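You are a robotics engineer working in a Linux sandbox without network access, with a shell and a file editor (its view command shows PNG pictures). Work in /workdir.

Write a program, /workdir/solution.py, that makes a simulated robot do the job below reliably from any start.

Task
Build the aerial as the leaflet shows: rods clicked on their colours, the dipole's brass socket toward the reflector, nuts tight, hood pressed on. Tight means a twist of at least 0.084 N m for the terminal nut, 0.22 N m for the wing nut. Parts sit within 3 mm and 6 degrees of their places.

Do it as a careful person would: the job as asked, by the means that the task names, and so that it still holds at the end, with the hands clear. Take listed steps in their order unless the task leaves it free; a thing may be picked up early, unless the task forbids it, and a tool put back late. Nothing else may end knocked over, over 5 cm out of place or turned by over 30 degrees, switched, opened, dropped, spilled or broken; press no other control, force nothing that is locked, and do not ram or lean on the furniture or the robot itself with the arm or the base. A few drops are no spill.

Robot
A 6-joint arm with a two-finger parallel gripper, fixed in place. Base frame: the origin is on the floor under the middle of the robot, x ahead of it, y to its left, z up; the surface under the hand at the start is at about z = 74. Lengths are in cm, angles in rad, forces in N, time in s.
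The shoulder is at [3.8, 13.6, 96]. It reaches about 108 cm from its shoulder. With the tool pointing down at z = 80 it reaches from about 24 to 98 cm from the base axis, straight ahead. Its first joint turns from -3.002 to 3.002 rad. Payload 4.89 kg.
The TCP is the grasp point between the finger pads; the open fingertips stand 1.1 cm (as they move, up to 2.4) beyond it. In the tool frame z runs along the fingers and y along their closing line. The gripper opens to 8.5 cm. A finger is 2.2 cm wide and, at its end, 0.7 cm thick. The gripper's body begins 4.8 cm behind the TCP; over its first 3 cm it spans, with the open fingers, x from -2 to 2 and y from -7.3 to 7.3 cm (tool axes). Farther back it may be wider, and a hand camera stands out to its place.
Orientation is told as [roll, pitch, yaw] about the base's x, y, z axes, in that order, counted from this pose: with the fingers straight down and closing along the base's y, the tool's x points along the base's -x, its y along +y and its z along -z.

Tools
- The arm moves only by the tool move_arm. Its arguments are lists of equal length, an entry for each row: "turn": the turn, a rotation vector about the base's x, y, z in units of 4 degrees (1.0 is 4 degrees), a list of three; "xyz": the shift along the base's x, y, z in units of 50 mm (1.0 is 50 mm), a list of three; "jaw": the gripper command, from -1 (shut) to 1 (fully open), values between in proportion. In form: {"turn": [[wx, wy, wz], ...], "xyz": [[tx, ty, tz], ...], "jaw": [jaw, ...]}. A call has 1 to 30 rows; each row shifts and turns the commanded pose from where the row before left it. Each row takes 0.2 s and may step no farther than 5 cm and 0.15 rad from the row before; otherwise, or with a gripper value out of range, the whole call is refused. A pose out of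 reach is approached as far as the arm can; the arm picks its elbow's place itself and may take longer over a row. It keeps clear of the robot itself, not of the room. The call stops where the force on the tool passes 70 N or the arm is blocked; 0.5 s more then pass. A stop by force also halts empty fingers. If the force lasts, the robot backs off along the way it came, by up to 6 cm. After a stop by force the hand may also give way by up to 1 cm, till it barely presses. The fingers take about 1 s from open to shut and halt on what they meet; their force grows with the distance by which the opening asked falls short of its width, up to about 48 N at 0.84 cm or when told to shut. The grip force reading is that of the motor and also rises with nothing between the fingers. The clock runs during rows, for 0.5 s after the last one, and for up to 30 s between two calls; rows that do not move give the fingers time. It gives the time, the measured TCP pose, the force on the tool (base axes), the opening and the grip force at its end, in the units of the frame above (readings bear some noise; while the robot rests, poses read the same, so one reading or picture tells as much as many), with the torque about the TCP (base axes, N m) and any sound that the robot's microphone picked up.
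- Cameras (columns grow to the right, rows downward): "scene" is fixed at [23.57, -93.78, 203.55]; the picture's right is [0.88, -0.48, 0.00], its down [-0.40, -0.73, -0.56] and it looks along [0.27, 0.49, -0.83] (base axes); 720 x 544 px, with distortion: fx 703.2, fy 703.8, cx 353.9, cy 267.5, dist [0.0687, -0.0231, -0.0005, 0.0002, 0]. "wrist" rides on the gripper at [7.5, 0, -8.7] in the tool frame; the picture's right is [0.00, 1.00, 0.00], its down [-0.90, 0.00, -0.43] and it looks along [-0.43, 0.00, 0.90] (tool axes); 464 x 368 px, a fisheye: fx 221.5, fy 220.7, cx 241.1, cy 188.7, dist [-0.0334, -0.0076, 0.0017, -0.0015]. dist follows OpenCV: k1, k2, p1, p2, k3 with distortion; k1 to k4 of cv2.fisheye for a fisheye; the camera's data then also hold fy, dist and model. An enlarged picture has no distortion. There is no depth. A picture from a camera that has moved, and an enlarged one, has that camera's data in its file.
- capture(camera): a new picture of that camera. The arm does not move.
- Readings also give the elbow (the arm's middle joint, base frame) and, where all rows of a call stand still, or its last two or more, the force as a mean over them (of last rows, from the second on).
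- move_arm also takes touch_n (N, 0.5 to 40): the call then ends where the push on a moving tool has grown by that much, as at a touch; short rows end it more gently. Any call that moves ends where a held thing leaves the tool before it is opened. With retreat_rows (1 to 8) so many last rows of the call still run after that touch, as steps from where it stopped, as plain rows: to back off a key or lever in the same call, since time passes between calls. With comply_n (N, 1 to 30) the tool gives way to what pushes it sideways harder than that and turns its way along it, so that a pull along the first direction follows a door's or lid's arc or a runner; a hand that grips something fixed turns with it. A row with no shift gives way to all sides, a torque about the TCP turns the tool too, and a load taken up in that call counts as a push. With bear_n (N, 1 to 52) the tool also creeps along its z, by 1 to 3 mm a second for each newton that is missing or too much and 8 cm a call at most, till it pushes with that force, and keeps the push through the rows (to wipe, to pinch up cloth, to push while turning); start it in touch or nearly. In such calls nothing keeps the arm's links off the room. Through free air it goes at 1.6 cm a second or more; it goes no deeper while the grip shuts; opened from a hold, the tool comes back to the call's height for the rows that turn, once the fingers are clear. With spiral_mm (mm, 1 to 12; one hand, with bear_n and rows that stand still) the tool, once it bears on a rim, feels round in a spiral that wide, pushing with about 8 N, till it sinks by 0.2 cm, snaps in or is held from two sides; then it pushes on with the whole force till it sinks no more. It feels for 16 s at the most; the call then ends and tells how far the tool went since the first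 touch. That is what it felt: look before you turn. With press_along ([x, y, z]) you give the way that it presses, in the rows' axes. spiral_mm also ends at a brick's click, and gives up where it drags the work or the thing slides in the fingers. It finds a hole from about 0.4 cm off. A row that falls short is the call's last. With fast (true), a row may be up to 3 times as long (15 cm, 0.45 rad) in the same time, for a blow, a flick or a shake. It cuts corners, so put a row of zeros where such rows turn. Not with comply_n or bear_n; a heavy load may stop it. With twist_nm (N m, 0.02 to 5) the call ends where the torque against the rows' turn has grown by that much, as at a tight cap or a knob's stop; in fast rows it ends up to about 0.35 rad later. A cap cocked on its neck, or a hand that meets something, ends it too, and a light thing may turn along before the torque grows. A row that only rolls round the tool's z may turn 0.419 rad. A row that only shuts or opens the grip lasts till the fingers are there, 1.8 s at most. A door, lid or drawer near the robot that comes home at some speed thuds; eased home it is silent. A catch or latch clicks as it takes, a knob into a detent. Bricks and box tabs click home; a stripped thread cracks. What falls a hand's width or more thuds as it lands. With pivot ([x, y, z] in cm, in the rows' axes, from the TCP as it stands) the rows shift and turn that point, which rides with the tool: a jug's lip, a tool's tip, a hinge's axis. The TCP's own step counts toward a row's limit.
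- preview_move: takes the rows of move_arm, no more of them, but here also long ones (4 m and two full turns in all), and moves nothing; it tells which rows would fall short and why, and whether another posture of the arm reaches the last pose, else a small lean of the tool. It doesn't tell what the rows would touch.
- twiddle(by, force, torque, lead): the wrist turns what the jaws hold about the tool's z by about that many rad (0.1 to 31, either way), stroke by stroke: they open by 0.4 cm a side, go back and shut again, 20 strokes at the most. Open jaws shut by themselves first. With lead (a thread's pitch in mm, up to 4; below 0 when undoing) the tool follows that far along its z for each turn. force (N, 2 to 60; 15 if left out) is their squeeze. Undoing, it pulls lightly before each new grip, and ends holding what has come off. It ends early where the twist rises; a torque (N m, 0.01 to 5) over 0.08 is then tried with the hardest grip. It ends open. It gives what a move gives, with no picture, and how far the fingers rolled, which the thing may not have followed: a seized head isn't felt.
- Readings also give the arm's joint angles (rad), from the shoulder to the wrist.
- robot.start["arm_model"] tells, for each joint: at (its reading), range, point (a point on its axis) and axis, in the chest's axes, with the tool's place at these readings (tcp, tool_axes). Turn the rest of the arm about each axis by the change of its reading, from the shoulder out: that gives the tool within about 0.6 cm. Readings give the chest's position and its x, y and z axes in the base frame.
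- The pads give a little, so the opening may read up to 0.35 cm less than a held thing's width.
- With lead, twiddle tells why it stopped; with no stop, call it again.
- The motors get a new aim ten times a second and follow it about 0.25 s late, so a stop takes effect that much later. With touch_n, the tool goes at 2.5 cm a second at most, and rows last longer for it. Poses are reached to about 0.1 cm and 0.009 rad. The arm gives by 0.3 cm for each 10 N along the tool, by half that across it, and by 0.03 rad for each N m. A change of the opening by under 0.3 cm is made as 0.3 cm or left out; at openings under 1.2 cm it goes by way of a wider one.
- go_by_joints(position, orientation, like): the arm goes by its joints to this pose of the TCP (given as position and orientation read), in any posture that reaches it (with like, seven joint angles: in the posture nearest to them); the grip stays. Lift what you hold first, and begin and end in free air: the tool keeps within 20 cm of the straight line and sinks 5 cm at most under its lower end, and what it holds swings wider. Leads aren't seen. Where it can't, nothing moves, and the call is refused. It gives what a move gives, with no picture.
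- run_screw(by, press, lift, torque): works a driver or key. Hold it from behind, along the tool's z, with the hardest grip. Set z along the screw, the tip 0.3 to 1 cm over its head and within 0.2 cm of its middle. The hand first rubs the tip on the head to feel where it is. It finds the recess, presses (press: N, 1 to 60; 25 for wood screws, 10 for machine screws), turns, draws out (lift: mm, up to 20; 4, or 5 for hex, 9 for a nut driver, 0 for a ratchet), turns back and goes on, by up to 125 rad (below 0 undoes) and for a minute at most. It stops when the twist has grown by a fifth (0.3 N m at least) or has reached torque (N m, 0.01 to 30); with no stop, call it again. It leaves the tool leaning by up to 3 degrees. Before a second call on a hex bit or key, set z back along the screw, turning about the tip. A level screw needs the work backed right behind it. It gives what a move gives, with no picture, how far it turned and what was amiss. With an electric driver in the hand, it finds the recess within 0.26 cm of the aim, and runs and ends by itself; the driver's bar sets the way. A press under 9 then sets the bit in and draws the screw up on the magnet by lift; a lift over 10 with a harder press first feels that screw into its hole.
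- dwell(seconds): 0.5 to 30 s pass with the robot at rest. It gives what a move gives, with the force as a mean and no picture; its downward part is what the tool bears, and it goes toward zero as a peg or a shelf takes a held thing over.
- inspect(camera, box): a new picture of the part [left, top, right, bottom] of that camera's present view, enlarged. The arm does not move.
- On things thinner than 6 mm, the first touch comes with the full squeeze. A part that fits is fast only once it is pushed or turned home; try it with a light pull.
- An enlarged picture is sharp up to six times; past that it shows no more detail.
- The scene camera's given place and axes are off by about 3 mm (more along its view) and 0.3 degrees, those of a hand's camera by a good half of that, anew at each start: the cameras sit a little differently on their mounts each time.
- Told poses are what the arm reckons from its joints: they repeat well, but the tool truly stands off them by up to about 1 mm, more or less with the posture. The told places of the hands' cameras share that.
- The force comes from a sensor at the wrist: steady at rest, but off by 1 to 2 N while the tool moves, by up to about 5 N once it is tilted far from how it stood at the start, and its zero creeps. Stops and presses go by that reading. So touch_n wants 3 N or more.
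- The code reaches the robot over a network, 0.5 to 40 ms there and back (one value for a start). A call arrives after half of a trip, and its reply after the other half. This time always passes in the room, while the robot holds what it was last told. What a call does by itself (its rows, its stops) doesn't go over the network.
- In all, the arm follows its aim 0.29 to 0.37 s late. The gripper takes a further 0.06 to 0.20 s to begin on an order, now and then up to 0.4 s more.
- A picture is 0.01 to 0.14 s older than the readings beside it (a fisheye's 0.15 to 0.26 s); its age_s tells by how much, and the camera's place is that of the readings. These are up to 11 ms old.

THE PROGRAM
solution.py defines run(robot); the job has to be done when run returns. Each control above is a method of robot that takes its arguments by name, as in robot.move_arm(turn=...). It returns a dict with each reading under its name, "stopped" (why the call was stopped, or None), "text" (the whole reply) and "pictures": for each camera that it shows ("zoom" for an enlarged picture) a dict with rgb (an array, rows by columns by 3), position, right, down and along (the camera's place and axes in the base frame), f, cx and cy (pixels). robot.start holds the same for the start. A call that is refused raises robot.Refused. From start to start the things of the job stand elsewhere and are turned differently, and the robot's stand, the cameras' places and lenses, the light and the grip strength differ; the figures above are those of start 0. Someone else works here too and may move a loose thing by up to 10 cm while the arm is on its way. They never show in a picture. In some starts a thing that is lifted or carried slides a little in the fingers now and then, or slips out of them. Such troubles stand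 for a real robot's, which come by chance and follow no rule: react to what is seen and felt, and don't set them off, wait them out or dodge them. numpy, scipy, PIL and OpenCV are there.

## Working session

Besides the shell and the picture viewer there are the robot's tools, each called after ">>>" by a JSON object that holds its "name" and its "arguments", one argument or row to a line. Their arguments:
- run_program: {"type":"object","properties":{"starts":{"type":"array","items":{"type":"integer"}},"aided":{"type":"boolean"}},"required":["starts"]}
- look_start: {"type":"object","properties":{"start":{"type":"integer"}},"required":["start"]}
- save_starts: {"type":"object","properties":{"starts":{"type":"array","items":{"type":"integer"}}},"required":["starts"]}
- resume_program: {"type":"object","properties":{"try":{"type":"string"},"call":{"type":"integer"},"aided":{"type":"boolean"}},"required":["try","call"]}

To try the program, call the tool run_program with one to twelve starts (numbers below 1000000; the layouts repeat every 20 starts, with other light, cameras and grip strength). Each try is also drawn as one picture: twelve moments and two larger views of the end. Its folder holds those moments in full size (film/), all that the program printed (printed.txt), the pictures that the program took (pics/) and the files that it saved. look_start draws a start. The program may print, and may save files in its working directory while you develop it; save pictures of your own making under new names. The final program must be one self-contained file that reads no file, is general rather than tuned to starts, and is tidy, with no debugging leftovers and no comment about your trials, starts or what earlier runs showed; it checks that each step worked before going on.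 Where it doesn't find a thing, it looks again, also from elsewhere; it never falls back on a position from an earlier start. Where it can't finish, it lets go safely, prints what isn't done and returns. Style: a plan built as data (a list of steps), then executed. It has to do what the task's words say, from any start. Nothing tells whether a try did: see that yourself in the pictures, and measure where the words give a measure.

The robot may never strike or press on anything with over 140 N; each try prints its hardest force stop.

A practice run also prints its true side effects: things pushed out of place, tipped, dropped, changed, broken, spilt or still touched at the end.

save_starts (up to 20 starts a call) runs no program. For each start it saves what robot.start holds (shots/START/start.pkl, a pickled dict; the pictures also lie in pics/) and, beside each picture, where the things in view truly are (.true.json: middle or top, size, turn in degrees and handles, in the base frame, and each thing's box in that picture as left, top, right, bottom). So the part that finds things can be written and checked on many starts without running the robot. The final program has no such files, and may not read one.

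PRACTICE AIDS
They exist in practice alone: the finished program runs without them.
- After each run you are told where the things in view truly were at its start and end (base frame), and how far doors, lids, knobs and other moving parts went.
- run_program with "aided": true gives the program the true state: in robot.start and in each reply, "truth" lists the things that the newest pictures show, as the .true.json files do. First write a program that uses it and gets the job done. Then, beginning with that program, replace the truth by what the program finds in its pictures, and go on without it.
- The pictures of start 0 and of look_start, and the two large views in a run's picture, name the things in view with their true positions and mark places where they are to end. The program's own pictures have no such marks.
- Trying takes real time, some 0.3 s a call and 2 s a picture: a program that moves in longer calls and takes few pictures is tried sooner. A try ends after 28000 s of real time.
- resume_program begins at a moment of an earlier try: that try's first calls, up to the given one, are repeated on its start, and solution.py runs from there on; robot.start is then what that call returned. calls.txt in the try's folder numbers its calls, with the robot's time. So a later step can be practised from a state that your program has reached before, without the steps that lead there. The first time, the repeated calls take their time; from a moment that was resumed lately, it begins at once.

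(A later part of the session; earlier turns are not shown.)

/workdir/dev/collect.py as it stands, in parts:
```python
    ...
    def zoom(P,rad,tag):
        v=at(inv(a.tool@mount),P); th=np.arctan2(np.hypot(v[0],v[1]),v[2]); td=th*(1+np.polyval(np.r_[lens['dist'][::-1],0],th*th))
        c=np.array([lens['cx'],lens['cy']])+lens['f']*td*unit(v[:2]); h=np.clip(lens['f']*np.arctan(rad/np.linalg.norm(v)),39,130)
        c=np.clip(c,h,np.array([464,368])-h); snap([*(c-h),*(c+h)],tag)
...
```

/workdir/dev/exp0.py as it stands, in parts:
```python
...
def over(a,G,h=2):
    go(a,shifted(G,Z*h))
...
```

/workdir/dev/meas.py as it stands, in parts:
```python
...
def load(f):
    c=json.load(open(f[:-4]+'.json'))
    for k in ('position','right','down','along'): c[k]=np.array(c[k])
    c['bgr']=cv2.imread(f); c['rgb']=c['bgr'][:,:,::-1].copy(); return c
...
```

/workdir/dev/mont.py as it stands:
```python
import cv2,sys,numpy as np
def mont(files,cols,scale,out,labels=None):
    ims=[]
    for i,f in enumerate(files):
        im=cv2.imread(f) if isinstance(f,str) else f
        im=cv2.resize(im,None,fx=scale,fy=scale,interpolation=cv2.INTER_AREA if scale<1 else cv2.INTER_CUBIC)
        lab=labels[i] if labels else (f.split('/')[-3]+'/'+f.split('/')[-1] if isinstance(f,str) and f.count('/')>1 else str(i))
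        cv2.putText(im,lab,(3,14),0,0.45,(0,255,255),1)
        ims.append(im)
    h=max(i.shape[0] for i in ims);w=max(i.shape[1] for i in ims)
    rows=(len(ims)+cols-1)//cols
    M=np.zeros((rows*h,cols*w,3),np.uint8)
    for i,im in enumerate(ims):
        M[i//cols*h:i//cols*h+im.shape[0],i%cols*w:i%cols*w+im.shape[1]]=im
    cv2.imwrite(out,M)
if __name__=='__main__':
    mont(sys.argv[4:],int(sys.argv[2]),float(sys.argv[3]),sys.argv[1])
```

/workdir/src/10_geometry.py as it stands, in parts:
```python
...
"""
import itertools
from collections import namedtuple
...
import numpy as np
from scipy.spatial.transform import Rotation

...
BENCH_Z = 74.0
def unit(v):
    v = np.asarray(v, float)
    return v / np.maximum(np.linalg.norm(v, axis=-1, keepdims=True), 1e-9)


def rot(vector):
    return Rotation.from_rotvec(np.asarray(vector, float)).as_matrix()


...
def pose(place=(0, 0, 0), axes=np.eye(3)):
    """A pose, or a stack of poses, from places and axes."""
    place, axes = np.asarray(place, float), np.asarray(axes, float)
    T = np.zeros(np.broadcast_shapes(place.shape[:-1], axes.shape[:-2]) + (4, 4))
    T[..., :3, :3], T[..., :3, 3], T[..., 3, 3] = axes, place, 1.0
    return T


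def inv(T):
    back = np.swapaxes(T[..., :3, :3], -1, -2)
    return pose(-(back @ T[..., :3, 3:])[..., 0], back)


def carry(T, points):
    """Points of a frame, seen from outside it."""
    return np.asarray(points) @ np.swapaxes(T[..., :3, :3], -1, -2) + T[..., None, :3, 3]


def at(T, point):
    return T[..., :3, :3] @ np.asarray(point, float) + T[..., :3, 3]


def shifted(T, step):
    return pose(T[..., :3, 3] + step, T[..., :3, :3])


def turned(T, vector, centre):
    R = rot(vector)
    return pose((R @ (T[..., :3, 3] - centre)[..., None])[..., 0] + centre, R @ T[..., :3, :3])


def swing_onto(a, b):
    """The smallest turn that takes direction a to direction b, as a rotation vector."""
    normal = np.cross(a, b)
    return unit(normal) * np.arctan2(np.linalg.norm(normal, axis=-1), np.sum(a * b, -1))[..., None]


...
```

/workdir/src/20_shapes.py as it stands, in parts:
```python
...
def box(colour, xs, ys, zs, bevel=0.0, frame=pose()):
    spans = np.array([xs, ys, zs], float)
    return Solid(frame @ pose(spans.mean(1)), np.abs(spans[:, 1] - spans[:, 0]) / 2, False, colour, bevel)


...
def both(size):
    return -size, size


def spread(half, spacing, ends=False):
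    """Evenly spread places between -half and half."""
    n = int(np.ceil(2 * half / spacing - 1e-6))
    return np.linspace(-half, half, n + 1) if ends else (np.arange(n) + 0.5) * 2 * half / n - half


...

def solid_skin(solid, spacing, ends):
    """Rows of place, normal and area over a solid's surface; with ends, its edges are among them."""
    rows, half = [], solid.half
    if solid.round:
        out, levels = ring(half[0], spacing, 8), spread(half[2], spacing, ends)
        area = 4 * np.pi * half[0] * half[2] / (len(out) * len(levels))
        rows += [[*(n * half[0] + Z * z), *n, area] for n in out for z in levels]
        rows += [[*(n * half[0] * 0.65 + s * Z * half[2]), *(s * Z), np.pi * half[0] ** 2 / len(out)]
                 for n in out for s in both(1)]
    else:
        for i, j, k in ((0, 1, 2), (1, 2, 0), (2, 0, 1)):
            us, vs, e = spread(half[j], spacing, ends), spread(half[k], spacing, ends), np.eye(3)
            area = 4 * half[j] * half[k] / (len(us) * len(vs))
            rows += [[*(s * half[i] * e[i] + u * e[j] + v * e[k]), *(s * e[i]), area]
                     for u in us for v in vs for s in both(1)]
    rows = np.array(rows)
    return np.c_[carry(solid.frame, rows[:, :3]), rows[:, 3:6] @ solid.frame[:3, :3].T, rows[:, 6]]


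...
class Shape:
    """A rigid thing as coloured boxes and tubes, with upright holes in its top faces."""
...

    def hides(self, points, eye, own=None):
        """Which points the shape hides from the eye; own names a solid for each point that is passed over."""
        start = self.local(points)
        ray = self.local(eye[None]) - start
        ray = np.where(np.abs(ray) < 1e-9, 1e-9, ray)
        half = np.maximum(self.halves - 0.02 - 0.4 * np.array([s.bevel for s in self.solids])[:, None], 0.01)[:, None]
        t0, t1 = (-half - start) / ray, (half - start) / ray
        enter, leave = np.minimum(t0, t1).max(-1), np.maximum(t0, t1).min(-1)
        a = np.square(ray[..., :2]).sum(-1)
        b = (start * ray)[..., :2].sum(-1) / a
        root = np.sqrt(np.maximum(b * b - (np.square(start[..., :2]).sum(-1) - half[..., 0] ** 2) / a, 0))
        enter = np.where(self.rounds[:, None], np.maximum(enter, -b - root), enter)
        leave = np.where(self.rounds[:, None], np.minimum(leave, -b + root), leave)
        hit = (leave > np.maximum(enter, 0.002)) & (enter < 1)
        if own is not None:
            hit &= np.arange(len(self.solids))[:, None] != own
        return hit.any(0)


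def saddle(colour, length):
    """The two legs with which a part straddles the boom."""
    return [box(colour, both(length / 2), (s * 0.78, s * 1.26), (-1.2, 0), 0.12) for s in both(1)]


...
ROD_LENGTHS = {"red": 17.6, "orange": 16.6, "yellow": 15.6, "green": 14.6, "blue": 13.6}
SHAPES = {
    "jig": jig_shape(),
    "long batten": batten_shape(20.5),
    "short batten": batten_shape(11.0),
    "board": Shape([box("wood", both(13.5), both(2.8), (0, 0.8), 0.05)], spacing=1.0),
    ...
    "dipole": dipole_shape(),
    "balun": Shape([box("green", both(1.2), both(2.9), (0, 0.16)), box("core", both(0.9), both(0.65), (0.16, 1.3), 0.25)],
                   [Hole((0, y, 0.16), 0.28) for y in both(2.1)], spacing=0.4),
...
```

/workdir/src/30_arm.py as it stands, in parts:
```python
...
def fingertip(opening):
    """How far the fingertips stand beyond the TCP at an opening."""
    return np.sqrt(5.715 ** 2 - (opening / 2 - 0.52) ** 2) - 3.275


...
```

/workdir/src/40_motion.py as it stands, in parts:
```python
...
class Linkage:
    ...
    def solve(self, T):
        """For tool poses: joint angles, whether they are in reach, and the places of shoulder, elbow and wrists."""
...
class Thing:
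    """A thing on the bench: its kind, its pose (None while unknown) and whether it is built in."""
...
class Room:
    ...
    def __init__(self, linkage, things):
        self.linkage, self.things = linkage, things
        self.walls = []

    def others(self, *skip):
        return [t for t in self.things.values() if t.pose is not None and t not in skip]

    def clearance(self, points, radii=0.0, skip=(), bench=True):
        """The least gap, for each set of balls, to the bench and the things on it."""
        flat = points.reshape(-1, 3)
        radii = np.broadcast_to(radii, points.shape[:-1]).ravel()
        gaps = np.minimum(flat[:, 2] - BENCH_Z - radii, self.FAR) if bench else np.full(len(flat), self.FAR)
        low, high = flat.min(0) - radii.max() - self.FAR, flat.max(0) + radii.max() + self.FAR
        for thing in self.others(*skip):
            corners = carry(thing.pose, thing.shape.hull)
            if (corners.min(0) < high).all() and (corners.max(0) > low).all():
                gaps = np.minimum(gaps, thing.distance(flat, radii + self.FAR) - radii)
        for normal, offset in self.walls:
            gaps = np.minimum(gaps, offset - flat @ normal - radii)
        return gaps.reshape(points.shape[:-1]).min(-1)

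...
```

View /workdir/tmp/m1.png

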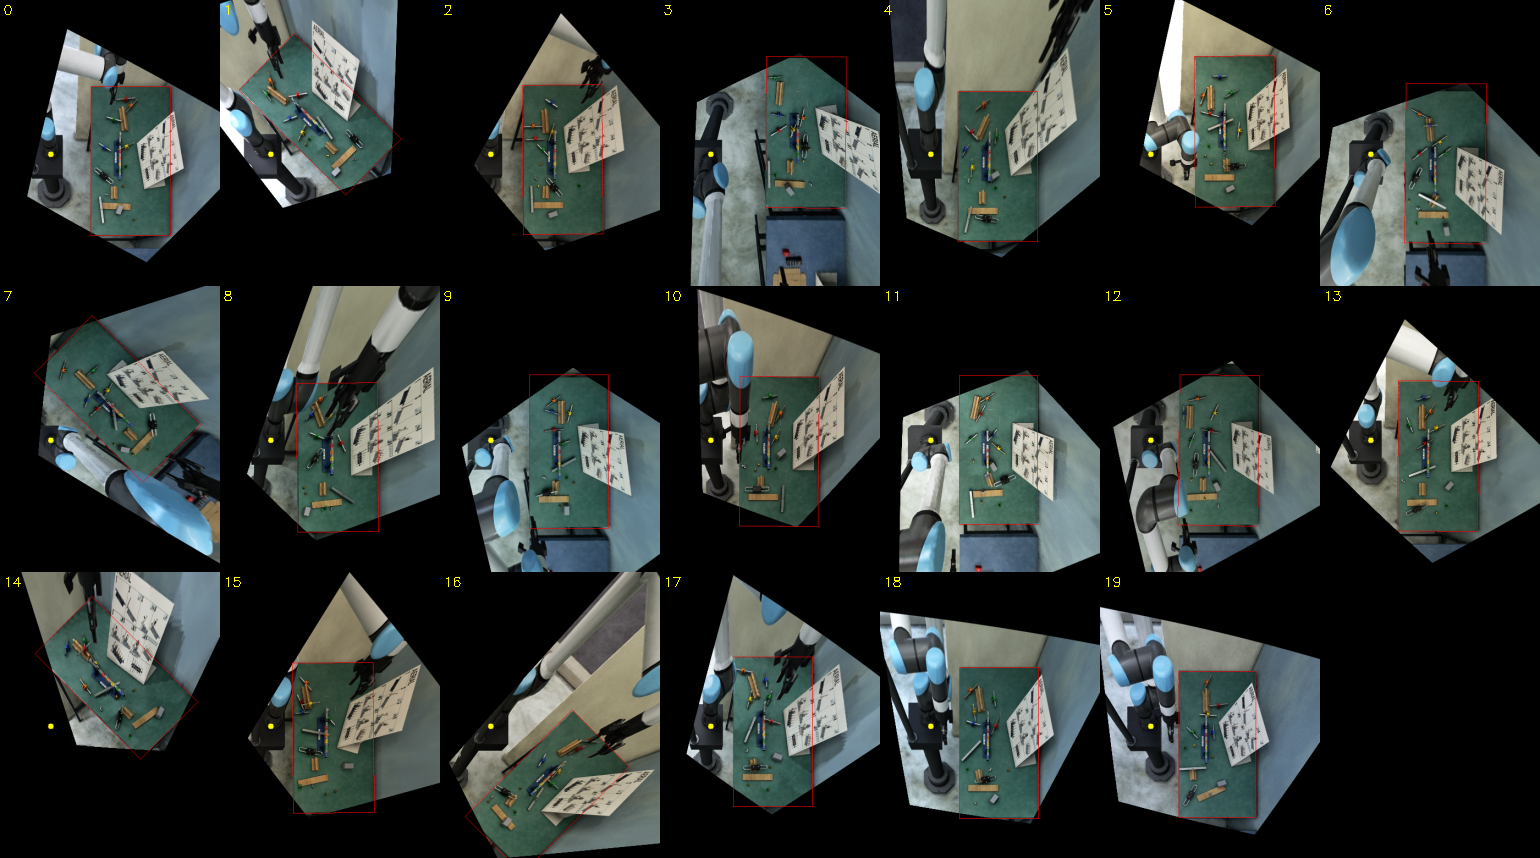

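```bash
cd /workdir; python3 - <<'EOF'
s=open('src/20_shapes.py').read()
old=s[s.index('    def hides(self'):s.index('def saddle')]
new='''    def spans(self, eye, rays, which=slice(None), slack=0.0):
        """Where rays from the eye enter and leave each solid, in lengths of the ray."""
        frames, rounds = self.frames[which], self.rounds[which, None]
        start = (eye - frames[:, None, :3, 3]) @ frames[:, :3, :3]
        ray = rays @ frames[:, :3, :3] + 1e-9
        half = np.maximum(self.halves - slack, 0.01)[which, None]
        t0, t1 = (-half - start) / ray, (half - start) / ray
        enter, leave = np.minimum(t0, t1).max(-1), np.maximum(t0, t1).min(-1)
        if rounds.any():
            a = np.square(ray[..., :2]).sum(-1)
            b = (start * ray)[..., :2].sum(-1) / a
            root = np.sqrt(np.maximum(b * b - (np.square(start[..., :2]).sum(-1) - half[..., 0] ** 2) / a, 0))
            enter = np.where(rounds, np.maximum(enter, -b - root), enter)
            leave = np.where(rounds, np.minimum(leave, -b + root), leave)
        return enter, leave

    def hides(self, points, eye, own=None):
        """Which points the shape hides from the eye; own names a solid for each point that is passed over."""
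        enter, leave = self.spans(eye, points - eye, slack=0.02 + 0.4 * np.array([[s.bevel] for s in self.solids]))
        hit = (leave > np.maximum(enter, 0)) & (enter < 0.998)
        if own is not None:
            hit &= np.arange(len(self.solids))[:, None] != own
        return hit.any(0)

    @functools.cached_property
    def shown(self):
        """The area that each sample of the skin shows toward each of the DIRECTIONS."""
        places, normals, areas = self.skin[:, :3], self.skin[:, 3:6], self.skin[:, 6]
        return np.array([np.maximum(normals @ d, 0) * areas * ~self.hides(places, self.middle + 40 * d, self.skin_solid)
                         for d in DIRECTIONS], np.float32)


'''
s=s.replace(old,new)
s=s.replace('''def solid_skin(''','''def globe(n):
    """Directions spread evenly all round."""
    heights, angles = spread(1.0, 2 / n), 2.39996 * np.arange(n)
    return np.c_[np.sqrt(1 - heights ** 2)[:, None] * np.c_[np.cos(angles), np.sin(angles)], heights]


DIRECTIONS = globe(300)


def solid_skin(''',1)
s=s.replace('box("green", both(1.2)','box("circuit", both(1.2)').replace('"tube"','"metal"')
open('src/20_shapes.py','w').write(s)
s=open('src/10_geometry.py').read()
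s=s.replace('import itertools','import functools\nimport itertools').replace('from scipy.spatial.transform','from scipy.ndimage import gaussian_filter\nfrom scipy.spatial.transform')
open('src/10_geometry.py','w').write(s)
EOF
cat > src/50_pictures.py <<'EOF'
# ---------------------------------------------------------------- pictures

# Each material: its colour in full light, the least and most light on it, its white sheen and its scatter.
PALETTE = {
    "bench": ((55, 88, 76), 0.5, 1.3, 0.01, 0.04),
    "red": ((170, 25, 25), 0.35, 1.25, 0.02, 0.08),
    "orange": ((215, 105, 20), 0.35, 1.2, 0.02, 0.06),
    "yellow": ((215, 175, 20), 0.35, 1.2, 0.02, 0.06),
    "green": ((25, 120, 35), 0.35, 1.25, 0.02, 0.08),
    "blue": ((30, 55, 160), 0.35, 1.25, 0.02, 0.08),
    "navy": ((28, 45, 85), 0.35, 1.3, 0.02, 0.06),
    "black": ((20, 20, 20), 0.2, 1.5, 0.02, 0.06),
    "brass": ((170, 120, 12), 0.2, 1.5, 0.01, 0.08),
    "wood": ((165, 125, 70), 0.35, 1.25, 0.01, 0.05),
    "grey": ((110, 110, 115), 0.35, 1.3, 0.01, 0.03),
    "metal": ((150, 150, 147), 0.4, 1.8, 0.0, 0.04),
    "paper": ((190, 185, 170), 0.4, 1.3, 0.0, 0.04),
    "circuit": ((30, 100, 45), 0.5, 1.3, 0.03, 0.06),
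    "core": ((35, 24, 20), 0.2, 2.5, 0.01, 0.2),
}
MATERIALS = list(PALETTE)
LEVELS = 48


def colour_bins(rgb):
    """The cell of each colour in a cube that is finer toward black."""
    cells = np.minimum(np.sqrt(np.maximum(rgb, 0) / 290) * LEVELS, LEVELS - 1).astype(np.int32)
    return (cells[..., 0] * LEVELS + cells[..., 1]) * LEVELS + cells[..., 2]


def colour_density(colour, least, most, sheen, scatter, n=60000):
    """How likely a material is to show each cell of the colour cube."""
    dice = np.random.default_rng(0)
    light = least + (most - least) * dice.beta(2, 2, (n, 1))
    linear = (np.array(colour) / 255 * light) ** 2.2 + sheen * dice.exponential(1, (n, 1))
    rgb = 255 * linear ** (1 / 2.2) * np.exp(scatter * dice.normal(size=(n, 3))) + 1.5 * dice.normal(size=(n, 3))
    counts = np.bincount(colour_bins(rgb), minlength=LEVELS ** 3).reshape((LEVELS,) * 3)
    return gaussian_filter(counts / n, 0.7).ravel()


@functools.cache
def densities():
    return np.array([colour_density(*PALETTE[name]) for name in MATERIALS], np.float32)


@functools.cache
def stray_density():
    """How likely a colour is for something that has not been accounted for."""
    return 0.25 * densities().mean(0) + 0.05 / LEVELS ** 3


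@functools.cache
def hand_shape(opening):
    """The part of the hand that the wrist camera sees, in the tool's frame."""
    tip, y = fingertip(opening), opening / 2
    spans = [(1.2, y - 0.06, y + 0.85, tip - 3.9, tip + 0.1), (0.9, y + 0.6, y + 1.45, tip - 3.9, tip - 0.5),
             (1.6, y - 0.2, y + 3.3, tip - 6, tip - 3.7), (2.1, 0, 7.5, -10, -4.0)]
    return Shape([box("black", both(x), (s * y0, s * y1), (z0, z1)) for x, y0, y1, z0, z1 in spans for s in both(1)], spacing=9)


class View:
    """An enlarged picture of the wrist camera. Colours are weighed at half its size, edges are sought in full."""

    def __init__(self, picture, tool, opening):
        self.rgb, self.f, self.centre = picture["rgb"], picture["f"], np.array([picture["cx"], picture["cy"]])
        self.told = inv(tool) @ pose(picture["position"], np.c_[picture["right"], picture["down"], picture["along"]])
        self.tool, self.opening = tool, opening
        self.small = cv2.resize(self.rgb, None, fx=0.5, fy=0.5, interpolation=cv2.INTER_AREA)
        self.adjust(pose(), np.ones(3))

    def adjust(self, correction, gains):
        """Applies the correction of the camera's mount and the white balance."""
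        self.camera = self.tool @ correction @ self.told
        self.eye, self.bins = self.camera[:3, 3], colour_bins(self.small * gains)
        self.smooth = cv2.GaussianBlur(np.sqrt(self.rgb * gains / 255 + 0.02).astype(np.float32), (0, 0), 0.9)
        self.layers = {}

    def project(self, points):
        """Pixels and depths of points."""
        local = carry(inv(self.camera), points)
        return local[..., :2] / np.maximum(local[..., 2:], 1.0) * self.f + self.centre, local[..., 2]

    def cells(self, pixels):
        """Flat places of pixels in the half-size picture, and whether they are in it."""
        rows, columns = self.bins.shape
        u, v = np.floor((pixels[..., 0] + 0.5) / 2).astype(int), np.floor((pixels[..., 1] + 0.5) / 2).astype(int)
        inside = (u >= 0) & (u < columns) & (v >= 0) & (v < rows)
        return np.where(inside, v * columns + u, 0), inside

    @functools.cached_property
    def grid(self):
        v, u = 2.0 * np.indices(self.bins.shape) + 0.5
        return np.stack([(u - self.centre[0]) / self.f, (v - self.centre[1]) / self.f, np.ones_like(u)], -1)

    def floor(self, height=0.0):
        """Where each half-size pixel meets a level at this height above the bench."""
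        rays = self.grid @ self.camera[:3, :3].T
        return self.eye + rays * (BENCH_Z + height - self.eye[2]) / np.minimum(rays[..., 2:], -0.05)

    def layer(self, shape, T):
        """Windows of the half-size picture with the depth at which each solid of a shape is seen, and its material."""
        key = id(shape), T.tobytes()
        if key not in self.layers:
            local, windows = inv(T) @ self.camera, []
            for i, corners in enumerate(shape.corners):
                pixels, depth = self.project(carry(T, corners))
                low, high = np.clip([pixels.min(0) / 2, pixels.max(0) / 2 + 2], 0, self.bins.shape[::-1]).astype(int)
                if (high > low).all() and depth.max() > 1:
                    window = np.s_[low[1]:high[1], low[0]:high[0]]
                    rays = self.grid[window]
                    enter, leave = shape.spans(local[:3, 3], rays.reshape(-1, 3) @ local[:3, :3].T, slice(i, i + 1))
                    seen = np.where((leave > enter) & (enter > 0), enter, np.inf).reshape(rays.shape[:2])
                    windows.append((window, seen, MATERIALS.index(shape.solids[i].colour)))
            self.layers[key] = windows
        return self.layers[key]

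    def expect(self, things):
        """Depth and material that the hand and the known things lead one to expect at each half-size pixel."""
        depth, material = np.full(self.bins.shape, np.inf, np.float32), np.zeros(self.bins.shape, int)
        for shape, T in [(hand_shape(round(self.opening, 1)), self.tool)] + [(t.shape, t.pose) for t in things]:
            for window, seen, index in self.layer(shape, T):
                material[window][seen < depth[window]] = index
                depth[window] = np.minimum(depth[window], seen)
        return depth, material


class Evidence:
    """How much each pixel of a view speaks for each material of a shape (-1 to 1), given the known things."""

    def __init__(self, view, shape, known):
        self.view, self.shape = view, shape
        depth, material = view.expect(known)
        self.depth = cv2.erode(depth, np.ones((3, 3))).ravel()
        kernel = np.ones((5, 5))
        near = [cv2.erode(material.astype(np.uint8), kernel), cv2.dilate(material.astype(np.uint8), kernel), material]
        expected = np.max([densities()[m, view.bins] for m in near], 0) + stray_density()[view.bins]
        self.colours = sorted({s.colour for s in shape.solids}, key=[s.colour for s in shape.solids].index)
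        likely = np.array([densities()[MATERIALS.index(c), view.bins] for c in self.colours])
        self.maps = ((likely - expected) / (likely + expected)).reshape(len(self.colours), -1)
        self.colour_of = np.array([self.colours.index(s.colour) for s in shape.solids])[shape.skin_solid]
        self.shiny = np.array([s.colour == "metal" for s in shape.solids])[shape.skin_solid]

    def weigh(self, poses, some=slice(None)):
        """For each pose, the area that speaks for it less that against it, and the whole area seen."""
        shape, view = self.shape, self.view
        result = np.zeros((2, len(poses)))
        pixels, depth = view.project(at(poses, shape.middle))
        reach = 1.4 * shape.radius * view.f / np.maximum(depth, 1)[:, None]
        near = ((pixels > -reach) & (pixels < len(view.rgb) + reach)).all(-1)
        if near.any():
            poses = poses[near]
            areas = shape.shown[:, some][np.argmax((at(inv(poses), view.eye) - shape.middle) @ DIRECTIONS.T, -1)]
            local = carry((inv(view.camera) @ poses).astype(np.float32), shape.skin[some, :3].astype(np.float32))
            cells, inside = view.cells(local[..., :2] / np.maximum(local[..., 2:], 1) * view.f + view.centre.astype(np.float32))
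            areas = areas * (inside & (local[..., 2] < self.depth[cells] + 0.3))
            if self.shiny.any():
                upward = poses[:, 2, :3] @ shape.skin[some, 3:6].T
                areas = areas * np.where(self.shiny[some], np.clip(2.5 * upward - 0.2, 0, 1), 1)
            result[:, near] = (areas * self.maps[self.colour_of[some], cells]).sum(-1), areas.sum(-1)
        return result

    def spots(self, height):
        """Places on the bench where the shape's main material shows, each with the area that it stands for."""
        strong = cv2.blur(self.maps[0].reshape(self.view.bins.shape), (3, 3)) > 0.3
        places = self.view.floor(height)[strong]
        return places, np.square(places - self.view.eye).sum(-1) * (2 / self.view.f) ** 2
EOF
cat > src/55_fitting.py <<'EOF'
# ---------------------------------------------------------------- finding a thing's pose

FLAT = ("jig", "leaflet", "board", "long batten", "short batten")
RESTS = rot([0 * X, np.pi / 2 * Y, -np.pi / 2 * Y, np.pi * Y, np.pi / 2 * X, -np.pi / 2 * X])


def rests_of(kind):
    """The axes with which a kind of thing can lie on the bench; upright comes first."""
    return RESTS[:1] if kind in FLAT else RESTS if kind == "hood" else RESTS[:4]


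def laid(shape, middles, axes, lifts=0.0):
    """Poses with these axes whose middles lie over these places, and whose lowest points are at the lifts."""
    places = middles - axes @ shape.middle
    places[..., 2] = BENCH_Z + lifts - (axes[..., 2, :] @ shape.hull.T).min(-1)
    return pose(places, axes)


def lowest(shape, poses):
    return (poses[..., 2, :3] @ shape.hull.T).min(-1) + poses[..., 2, 3] - BENCH_Z


class Search:
    """Breeds poses of a thing till they explain the colours in some views."""

    def __init__(self, thing, views, known, dice):
        self.kind, self.shape, self.dice = thing.kind, thing.shape, dice
        self.evidence = [Evidence(view, self.shape, known) for view in views]
        self.area = self.shape.shown.sum(1).max()

    def weigh(self, poses, samples=None):
        count = len(self.shape.skin)
        some = slice(None) if samples is None or samples >= count else self.dice.permutation(count)[:samples]
        scale = count / min(samples or count, count)
        return sum(e.weigh(poses, some) for e in self.evidence) * scale / self.area

    def score(self, poses, samples=None):
        """The evidence for each pose, less a little for lying high or askew."""
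        support, seen = self.weigh(poses, samples)
        askew = np.sqrt(np.maximum(1 - np.abs(poses[:, 2, :3]).max(-1) ** 2, 0))
        return support - seen * (0.03 * lowest(self.shape, poses) + 0.08 * np.minimum(askew, 0.3))

    def quality(self, T):
        """The share of what is seen of the thing that speaks for this pose, and how much is seen."""
        support, seen = self.weigh(T[None])[:, 0]
        return support / max(seen, 0.25), seen

    def seeds(self, allowed, count):
        main = self.shape.skin[self.evidence[0].colour_of == 0, :3]
        places, areas = map(np.concatenate, zip(*(e.spots(1.0) for e in self.evidence)))
        areas = areas * allowed(places)
        if not areas.any():
            return np.zeros((0, 4, 4))
        crowd = np.unique(np.round(places[:, :2] / 3), axis=0, return_inverse=True)[1].ravel()
        odds = areas / np.sqrt(np.bincount(crowd, areas)[crowd] + 1e-9)
        rests = rests_of(self.kind)
        axes = rot(self.dice.uniform(-np.pi, np.pi, (count, 1)) * Z) @ rests[self.dice.integers(len(rests), size=count)]
        anchors = main[self.dice.integers(len(main), size=count)] - self.shape.middle
        places = places[self.dice.choice(len(places), count, p=odds / odds.sum())]
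        return laid(self.shape, places - 0.7 * (axes @ anchors[..., None])[..., 0], axes)

    def offspring(self, poses, stride):
        n, shape, dice = len(poses), self.shape, self.dice
        sizes = stride * np.exp(dice.uniform(-2.2, 0, (n, 1)))
        halves = (shape.high - shape.low) / 2
        axes, lifts = poses[:, :3, :3], lowest(shape, poses)
        steps = axes @ (sizes * dice.normal(size=(n, 3)) * np.sqrt(halves / halves.mean()))[..., None]
        middles = at(poses, shape.middle) + steps[..., 0]
        axes = rot(sizes * dice.normal(size=(n, 1)) / shape.radius * Z) @ axes
        leap = dice.random(n)
        if self.kind in FLAT:
            return laid(shape, middles, rot(np.pi * (leap < 0.1)[:, None] * Z) @ axes)
        levers = np.sqrt(np.square(halves).sum() - np.square(halves))
        axes = axes @ rot(1.5 * sizes * dice.normal(size=(n, 3)) / levers * (dice.random((n, 3)) < 0.3))
        flips = np.eye(3)[dice.choice(3, n, p=halves / halves.sum())] * dice.integers(1, 4, (n, 1)) * np.pi / 2
        axes = axes @ rot(flips * (leap < 0.12)[:, None])
        nearest = np.eye(3)[np.abs(axes[:, 2]).argmax(-1)] * np.sign(axes[:, 2])
        axes = rot(swing_onto((axes @ nearest[..., None])[..., 0], Z) * (leap > 0.85)[:, None]) @ axes
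        lifts = lifts + 1.5 * sizes[:, 0] * dice.normal(size=n) * (dice.random(n) < 0.35)
        return laid(shape, middles, axes, np.clip(lifts, 0, 3) * (dice.random(n) > 0.1))

    def distinct(self, poses, scores, count, apart):
        """The best poses that differ from each other."""
        order = np.argsort(-scores)[:400]
        marks = carry(poses[order], self.shape.middle + np.diag(np.maximum(self.shape.high - self.shape.low, 3) / 2))
        keep, free = [], np.ones(len(order), bool)
        while free.any() and len(keep) < count:
            keep.append(free.argmax())
            free &= np.linalg.norm(marks - marks[keep[-1]], axis=-1).max(-1) > apart
        return poses[order[keep]]

    def run(self, allowed, guesses=(), count=4000):
        """The best pose, or None where nothing of the thing's colour shows."""
        poses = np.concatenate([self.seeds(allowed, count), np.reshape(guesses, (-1, 4, 4))])
        if not len(poses):
            return None
        poses = np.concatenate([self.distinct(poses, self.score(poses, 120), 40, 1.2), np.reshape(guesses, (-1, 4, 4))])
        size = 0.5 + 0.1 * self.shape.radius
        for keep, stride, samples in [(20, 1.5, 150)] * 3 + [(10, 1.0, 250)] * 4 + [(4, 0.6, 500)] * 4 + [(1, 0.3, 900)] * 3:
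            brood = np.repeat(poses, 120000 // samples // len(poses), 0)
            poses = np.concatenate([poses, self.offspring(brood, stride * size)])
            poses = self.distinct(poses, self.score(poses, samples) - 9 * ~allowed(at(poses, self.shape.middle)), keep, 1.2)
        return poses[0]


def contour(shape, T, view, depth):
    """The edges of a shape that a view shows: places, unit normals in the picture, and weights."""
    eye = at(inv(T), view.eye)
    core, tangent, first, second, rounding = np.split(shape.edges, [3, 6, 9, 12], axis=1)
    sight = unit(eye - core)
    facing = np.c_[np.sum(first * sight, -1), np.sum(second * sight, -1)]
    bulge, across = unit(first + second), unit(np.cross(tangent, sight))
    across *= np.where(np.sum(across * bulge, -1) < 0, -1, 1)[:, None]
    crease = (facing > 0.08).all(-1)
    places = core + rounding * np.where(crease[:, None], bulge, across)
    weights = np.where(crease & (shape.edge_solid >= 0), 0.25, 1.0) * (facing.max(-1) >= 0)
    weights *= np.linalg.norm(np.cross(tangent, sight), axis=-1) * ~shape.hides(places, eye, shape.edge_solid)
    places = carry(T, places)
    pixels, distance = view.project(places)
    cells, inside = view.cells(pixels)
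    weights *= inside & (distance < depth[cells] + 0.4)
    along = unit(view.project(places + 0.01 * tangent @ T[:3, :3].T)[0] - pixels)
    keep = weights > 0.05
    return places[keep], (along[:, ::-1] * [1, -1])[keep], weights[keep]


def edge_offsets(view, pixels, normals, reach):
    """How far along each normal the nearest strong edge lies, in pixels, and how clear it is (0 to 1)."""
    steps = np.arange(-np.ceil(reach) - 2, np.ceil(reach) + 3)
    lines = pixels[:, None] + steps[:, None] * normals[:, None]
    profile = sum(cv2.remap(view.smooth, (lines + side * (normals[:, ::-1] * [1, -1])[:, None]).astype(np.float32), None,
                            cv2.INTER_LINEAR, borderMode=cv2.BORDER_REPLICATE) for side in (-2, 0, 2)) / 3
    slope = np.linalg.norm(profile[:, 2:] - profile[:, :-2], axis=-1)
    left, middle, right = slope[:, :-2], slope[:, 1:-1], slope[:, 2:]
    clarity = middle ** 2 / (middle ** 2 + 0.04 ** 2) * ((middle >= left) & (middle >= right))
    best = (np.arange(len(pixels)), np.argmax(clarity * middle ** 0.3 * np.exp(-np.square(steps[2:-2] / reach)), -1))
    between = (right - left)[best] / np.maximum(2 * (2 * middle - left - right)[best], 1e-6)
    return steps[2:-2][best[1]] + np.clip(between, -0.5, 0.5), clarity[best]


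def nudged(T, step, centre):
    return shifted(turned(T, step[3:], centre), step[:3])


def edge_equations(shape, T, view, depth, reach):
    """Weighted rows that tie a small shift and turn of the pose, about its middle, to the edges seen (in cm)."""
    places, normals, weights = contour(shape, T, view, depth)
    if len(places) < 4:
        return np.zeros((0, 3)), np.zeros((0, 3)), np.zeros(0), np.zeros(0), 0.0
    pixels, distance = view.project(places)
    scale = view.f / np.median(distance)
    reach = max(reach * scale, 2.0)
    offsets, clarity = edge_offsets(view, pixels, normals, reach)
    planes = np.c_[normals, -np.sum(normals * (pixels - view.centre), -1) / view.f] @ view.camera[:3, :3].T
    planes *= (view.f / distance / scale)[:, None]
    trust = weights * clarity / (1 + np.square(2.5 * offsets / reach))
    return places, planes, offsets / scale, trust * min(scale / 30, 1.5) ** 2, np.array([trust.sum(), weights.sum()])


def fit_edges(shape, T, views, known, freedom, reach=0.35):
    """Refines a pose by the edges in some views; freedom gives how far it may shift (cm) and turn (rad) on each axis.

    Returns the pose and the share of its edges that were found.
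    """
    depths = [cv2.erode(view.expect(known)[0], np.ones((3, 3))).ravel() for view in views]
    stiffness, moved = np.diag((0.03 / np.asarray(freedom)) ** 2), np.zeros(6)
    for span in np.geomspace(reach, 0.06, 9):
        centre = at(T, shape.middle)
        *columns, tallies = zip(*(edge_equations(shape, T, view, depth, span) for view, depth in zip(views, depths)))
        places, planes, offsets, trust = map(np.concatenate, columns)
        rows = np.c_[planes, np.cross(places - centre, planes)]
        step = np.linalg.solve(rows.T * trust @ rows + stiffness, rows.T * trust @ offsets - stiffness @ moved)
        T, moved = nudged(T, step, centre), moved + step
    found, shown = sum(tallies) + np.array([0, 1e-6])
    return T, found / shown
EOF
cat > dev/lib.py <<'EOF'
import glob,pickle,json,time,sys,os
sys.path.insert(0,'/workdir/dev')
exec(''.join(open(f).read()+'\n\n' for f in sorted(glob.glob('/workdir/src/*.py'))))
from mont import mont
import meas
def loadset(run):
    d=pickle.load(open(run+'/meta.pkl','rb')); F=sorted(glob.glob(run+'/pics/*zoom.png'),key=lambda f:int(os.path.basename(f).split('_')[0]))
    d['views']=[View(meas.load(f),m['tool'],m['opening']) for f,m in zip(F,d['meta'])]
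    for v,m in zip(d['views'],d['meta']): v.tag=m['tag']
    px=np.concatenate([v.small.reshape(-1,3)[::7] for v in d['views'] if v.tag=='survey' or v.tag[0]=='wide']).astype(float)
    L=np.log(px+4); a=L[:,1]-L[:,0]; b=L[:,1]-L[:,2]; m=(a>.22)&(b>-.02)&(a+2*b>.4)&(a<.7)
    d['gains']=np.array(PALETTE['bench'][0])/np.median(px[m],0)
    for v in d['views']: v.adjust(pose(),d['gains'])
    return d
def draw(v,things,scale=1,known=()):
    im=cv2.resize(v.rgb[...,::-1].copy(),None,fx=scale,fy=scale,interpolation=cv2.INTER_CUBIC)
    im=(255*(im/255.)**.75).astype(np.uint8)
    for t in things:
        if t.pose is None: continue
        dep=v.expect([k for k in list(things)+list(known) if k is not t and k.pose is not None])[0].ravel()
        P,n,w=contour(t.shape,t.pose,v,dep)
        for p,ww in zip(v.project(P)[0],w): cv2.circle(im,tuple(int(x) for x in (p+.5)*scale-.5+.5),1 if scale>1 else 0,(255,0,255) if ww>.3 else (255,255,0),-1)
    return im
NAMES={'reflector bar':'reflector','balun board':'balun','wing nut':'wing nut','folded dipole':'dipole','terminal nut':'nut','weather hood':'hood','narrow board':'board','short batten':'short batten','long batten':'long batten','leaflet':'leaflet'}
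def kind_of(t):
    if t['name']=='director rod': return {round(l,1):c+' rod' for c,l in ROD_LENGTHS.items()}[t['size'][1]]
    return NAMES.get(t['name'])
def tilt_of(T): return np.degrees(np.arccos(np.clip(T[2,2],-1,1)))
EOF
cat > dev/t3.py <<'EOF'
exec(open('/workdir/dev/lib.py').read())
d=loadset(sys.argv[1]); V=[v for v in d['views'] if v.tag=='survey']; print(d['gains'])
C=np.mean([t['centre'] for t in d['truth'] if kind_of(t)],0); dice=np.random.default_rng(0)
pts=np.array([t['centre'] for t in d['truth'] if kind_of(t)])
allowed=lambda P:np.linalg.norm(P[:,None,:2]-pts[:,:2],axis=-1).min(-1)<20
known=[]
for k in ['jig','leaflet','board','long batten','short batten','dipole']+[c+' rod' for c in ROD_LENGTHS]+['reflector','hood','balun','nut','nut','wing nut']:
    t0=time.time(); th=Thing(k); S=Search(th,V,known,dice); T=S.run(allowed)
    if T is None: print(k,'none'); continue
    th.pose=T; q=S.quality(T); known.append(th)
    tr=sorted([t for t in d['truth'] if kind_of(t)==k],key=lambda t:np.linalg.norm(t['centre']-th.middle()))
    print('%-13s q %.2f seen %.1f tilt %3.0f lift %.1f t %.1f'%(k,*q,tilt_of(T),lowest(th.shape,T),time.time()-t0),(th.middle()-tr[0]['centre']).round(1) if tr else th.middle().round(1),tr[0]['tilt'] if tr else '')
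use=sorted(V,key=lambda v:-np.isfinite(v.expect(known)[0]).mean())[:6]
mont([draw(v,known) for v in use],3,1,'tmp/m1.png')
EOF
python3 dev/t3.py runs/018_start5
```

```text
[0.76388889 0.83018868 0.88372093]
jig           q 0.55 seen 3.6 tilt   0 lift 0.0 t 3.4 [71.3 20.2 77.9] 
leaflet       q 0.67 seen 1.2 tilt   0 lift 0.0 t 1.4 [-0.4  0.6  0. ] 0
board         q 0.93 seen 3.0 tilt   0 lift 0.0 t 0.8 [0.2 0.2 0. ] 0
long batten   q 0.90 seen 2.8 tilt   0 lift 0.0 t 1.0 [-0.   0.1  0. ] 0
short batten  q 0.52 seen 4.1 tilt   0 lift 0.0 t 0.5 [0.1 0.2 0. ] 0
dipole        q 0.54 seen 3.7 tilt 178 lift 0.0 t 1.9 [ 0.2  0.4 -0.1] 5
red rod       q 0.48 seen 4.5 tilt  90 lift 0.0 t 1.0 [-0.1  0.1  0. ] 90
orange rod    q 0.51 seen 3.5 tilt  90 lift 0.0 t 0.9 [-0.2  0.1  0. ] 90
yellow rod    q 0.57 seen 2.4 tilt  90 lift 0.0 t 1.0 [-0.1  0.1  0. ] 90
green rod     q 0.46 seen 2.5 tilt  90 lift 0.0 t 1.0 [-0.1  0.1  0. ] 90
blue rod      q 0.52 seen 1.9 tilt  91 lift 0.1 t 0.8 [0.  0.1 0.1] 90
reflector     q 0.92 seen 3.0 tilt 147 lift 0.0 t 1.4 [-29.2 -28.3   0.1] 0
hood          q 0.83 seen 3.0 tilt   0 lift 0.0 t 0.7 [-34.9  22.3   0. ] 0
balun         q 0.73 seen 2.6 tilt   2 lift 0.0 t 0.4 [-0.3  0.1  0.1] 0
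nut           q 0.59 seen 3.3 tilt  87 lift 0.0 t 0.3 [0.  0.1 0.1] 90
nut           q 0.58 seen 2.9 tilt  91 lift 0.0 t 0.3 [-0.2  0.3  0. ] 90
wing nut      q 0.87 seen 3.7 tilt 124 lift 0.0 t 1.1 [-28.9  45.9  -0. ] 90
```

View /workdir/tmp/m1.png

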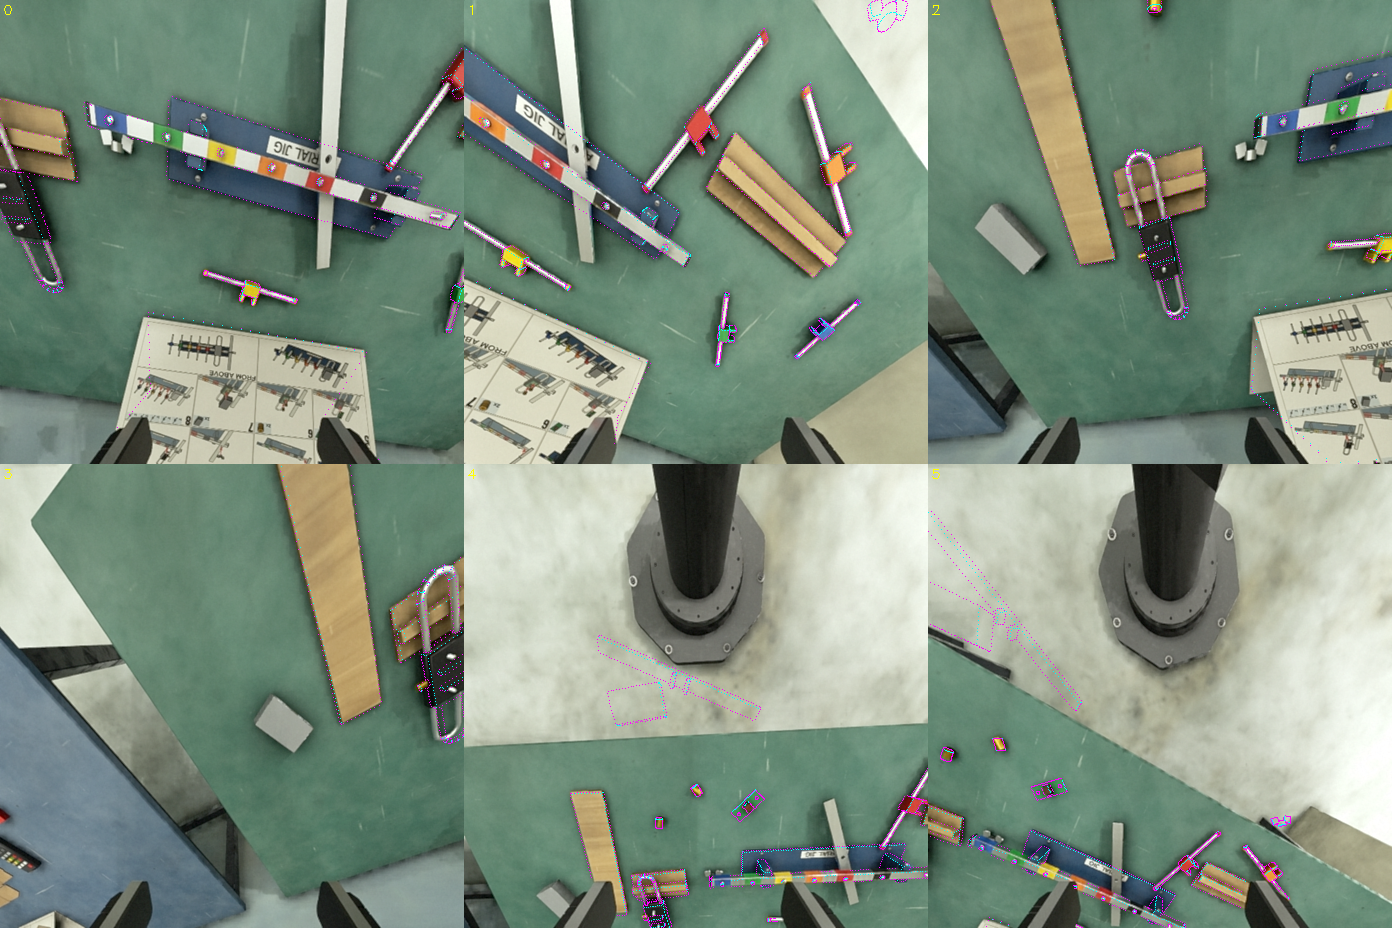

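```bash
cd /workdir; python3 - <<'EOF'
s=open('src/20_shapes.py').read()
s=s.replace('''SHAPES = {
''','''BENCH_HALF = np.array([67.5, 35.5])
SHAPES = {
    "bench": Shape([box("bench", both(BENCH_HALF[0]), both(BENCH_HALF[1]), (-0.02, 0))], spacing=3.0),
''')
open('src/20_shapes.py','w').write(s)
s=open('src/50_pictures.py').read()
s=s.replace('''        self.maps = ((likely - expected) / (likely + expected)).reshape(len(self.colours), -1)
''','''        self.maps = ((likely - expected) / (likely + expected) * np.isfinite(depth)).reshape(len(self.colours), -1)
''')
open('src/50_pictures.py','w').write(s)
s=open('src/55_fitting.py').read()
s=s.replace('''    weights = np.where(crease & (shape.edge_solid >= 0), 0.25, 1.0) * (facing.max(-1) >= 0)
''','''    lit = (np.c_[first @ T[2, :3], second @ T[2, :3]] > 0.4) & (facing > 0)
    mirror = np.array([s.colour == "metal" and not s.round for s in shape.solids])[shape.edge_solid]
    weights = np.where(mirror, np.where(lit.any(-1), 1.0, 0.15), np.where(crease, 0.25, 1.0))
    weights = np.where(shape.edge_solid < 0, 1.0, weights) * (facing.max(-1) >= 0)
''')
s=s.replace("np.zeros(0), np.zeros(0), 0.0","np.zeros(0), np.zeros(0), np.zeros(2)")
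s+='''

def fit_mount(jig, views, known, gains):
    """The correction of the camera's mount with which views of the jig from several sides agree; refines the jig's pose."""
    stiffness = np.diag((0.25 / np.array([2, 2, 0.07, 0.002, 0.002, 0.1, 0.2, 0.2, 0.2, 0.004, 0.004, 0.004])) ** 2)
    correction, moved = pose(), np.zeros(12)
    depths = [cv2.erode(view.expect(known)[0], np.ones((3, 3))).ravel() for view in views]
    for span in np.geomspace(0.5, 0.06, 12):
        centre, normal, right = jig.middle(), stiffness.copy(), -stiffness @ moved
        for view, depth in zip(views, depths):
            places, planes, offsets, trust, _ = edge_equations(jig.shape, jig.pose, view, depth, span)
            axes = view.tool[:3, :3]
            rows = np.c_[planes, np.cross(places - centre, planes), -planes @ axes, -np.cross(places - view.eye, planes) @ axes]
            normal, right = normal + rows.T * trust @ rows, right + rows.T * trust @ offsets
        step = np.linalg.solve(normal, right)
        jig.pose, moved = nudged(jig.pose, step[:6], centre), moved + step
        correction = nudged(correction, step[6:], at(correction, views[0].told[:3, 3]))
        for view in views:
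            view.adjust(correction, gains)
    return correction
'''
open('src/55_fitting.py','w').write(s)
s=open('src/40_motion.py').read()
s=s.replace('''        self.linkage, self.things = linkage, things
        self.walls = []

    def others(self, *skip):
        return [t for t in self.things.values() if t.pose is not None and t not in skip]
''','''        self.linkage, self.things = linkage, things
        self.bench = Thing("bench")

    def others(self, *skip):
        return [t for t in self.things.values() if t.pose is not None and t not in skip]

    def inland(self, points):
        """How far inside the bench's outline points lie."""
        return (BENCH_HALF - np.abs(carry(inv(self.bench.pose), points)[..., :2])).min(-1)
''')
s=s.replace('''        for normal, offset in self.walls:
            gaps = np.minimum(gaps, offset - flat @ normal - radii)
''','''        along, back, _ = carry(inv(self.bench.pose), flat).T
        gaps = np.minimum(gaps, np.minimum(BENCH_HALF[0] + 5 - np.abs(along), BENCH_HALF[1] - back) - radii)
''')
s=s.replace('''"""The least gap, for each set of balls, to the bench and the things on it."""''','''"""The least gap, for each set of balls, to the bench, the things on it and the walls round it."""''')
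open('src/40_motion.py','w').write(s)
EOF
cat > src/60_eyes.py <<'EOF'
# ---------------------------------------------------------------- looking

def greenish(rgb):
    shades = np.log(rgb + 4.0)
    over_red, over_blue = shades[..., 1] - shades[..., 0], shades[..., 1] - shades[..., 2]
    return (over_red > 0.2) & (over_red < 0.75) & (over_blue > -0.03) & (over_red + 2 * over_blue > 0.38) & (rgb[..., 1] > 35)


def bench_in(picture, robot_place):
    """The bench's pose in the scene picture, with y pointing away from the robot; None if too little of it shows."""
    axis = np.arange(-170.0, 171.0)
    ground = np.stack([*np.meshgrid(axis, axis), np.full((len(axis),) * 2, BENCH_Z)], -1)
    camera = inv(pose(picture["position"], np.c_[picture["right"], picture["down"], picture["along"]]))
    green = greenish(cv2.GaussianBlur(picture["rgb"], (0, 0), 1.2)).astype(np.float32)

    def from_above(axes):
        local = carry(camera, ground @ axes.T)
        flat = local[..., :2] / np.maximum(local[..., 2:], 1)
        square = np.minimum(np.square(flat).sum(-1, keepdims=True), 1.5)
        pixels = flat * (1 + np.polyval([*picture["dist"][1::-1], 0], square)) * picture["f"] + [picture["cx"], picture["cy"]]
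        return cv2.remap(1.4 * green - 0.4, pixels.astype(np.float32), None, cv2.INTER_LINEAR)

    best, found = 0.4, None
    for yaw in np.radians(np.arange(-180, 0, 1.5)):
        cover = cv2.blur(from_above(rot(yaw * Z)), tuple(int(n) for n in 2 * BENCH_HALF), borderType=cv2.BORDER_CONSTANT)
        if cover.max() > best:
            best, found = cover.max(), pose(rot(yaw * Z) @ ground.reshape(-1, 3)[cover.argmax()], rot(yaw * Z))
    if found is not None and at(inv(found), robot_place)[1] > 0:
        found = found @ pose(axes=rot(np.pi * Z))
    return found
EOF
cat > dev/t2.py <<'EOF'
exec(open('/workdir/dev/lib.py').read())
for i in range(20):
    t0=time.time(); T=bench_in(pickle.load(open(f'shots/{i}/start.pkl','rb'))['pictures']['scene'],np.zeros(3))
    print(i,T[:2,3].round(1),np.degrees(np.arctan2(T[1,0],T[0,0])).round(1),round(time.time()-t0,1),end=' | ')
EOF
python3 dev/t2.py
cat > dev/t4.py <<'EOF'
exec(open('/workdir/dev/lib.py').read())
for run,n in (('runs/018_start5',5),('runs/018_start14',14),('runs/019_start21',1),('runs/019_start23',3),('runs/019_start27',7)):
    d=loadset(run); V=[v for v in d['views'] if v.tag=='survey']
    B=bench_in(pickle.load(open(f'shots/{n}/start.pkl','rb'))['pictures']['scene'],np.zeros(3))
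    xs=np.arange(-75,75,.25); ys=np.arange(-42,42,.25); G=carry(B,np.stack([*np.meshgrid(xs,ys),np.zeros((len(ys),len(xs)))],-1))
    a=np.zeros(G.shape[:2]); c=a.copy()
    for v in V:
        cells,ins=v.cells(v.project(G)[0]); ins&=np.isinf(v.expect([])[0].ravel()[cells]); a+=ins*greenish(v.small*d['gains']).ravel()[cells]; c+=ins
    def ext(p,x): 
        k=np.nonzero(p>.4)[0]; return x[k[0]],x[k[-1]],x[k[-1]]-x[k[0]]
    print(run,ext(a[40:-40].sum(0)/(c[40:-40].sum(0)+1e-6),xs),ext(a[:,40:-40].sum(1)/(c[:,40:-40].sum(1)+1e-6),ys))
EOF
python3 dev/t4.py
```

```text
0 [78. -6.] -90.0 0.9 | 1 [50.2 36.1] -45.0 0.9 | 2 [71. -5.] -90.0 0.9 | 3 [91.5 18.4] -88.5 0.9 | 4 [ 66. -11.] -90.0 0.8 | 5 [82. 21.] -90.0 0.9 | 6 [ 73. -12.] -90.0 0.9 | 7 [66.  36.5] -46.5 0.9 | 8 [ 66. -19.] -90.0 0.9 | 9 [ 76. -12.] -90.0 0.9 | 10 [ 68. -10.] -90.0 0.9 | 11 [67. -9.] -90.0 0.9 | 12 [68. -9.] -90.0 0.9 | 13 [ 67. -15.] -90.0 1.0 | 14 [64.3 43.1] -45.0 1.0 | 15 [61.6 -9.8] -87.0 0.9 | 16 [ 57.3 -58.7] -135.0 0.9 | 17 [62. -5.] -90.0 0.9 | 18 [ 68. -14.] -90.0 0.9 | 19 [ 67. -17.] -90.0 0.9 | runs/018_start5 (np.float64(-66.5), np.float64(69.0), np.float64(135.5)) (np.float64(-35.75), np.float64(36.5), np.float64(72.25))
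runs/018_start14 (np.float64(-68.0), np.float64(68.0), np.float64(136.0)) (np.float64(-34.5), np.float64(37.0), np.float64(71.5))
runs/019_start21 (np.float64(-67.5), np.float64(67.75), np.float64(135.25)) (np.float64(-34.25), np.float64(37.0), np.float64(71.25))
runs/019_start23 (np.float64(-69.25), np.float64(66.5), np.float64(135.75)) (np.float64(-36.0), np.float64(35.75), np.float64(71.75))
runs/019_start27 (np.float64(-69.0), np.float64(67.25), np.float64(136.25)) (np.float64(-36.0), np.float64(34.75), np.float64(70.75))
```

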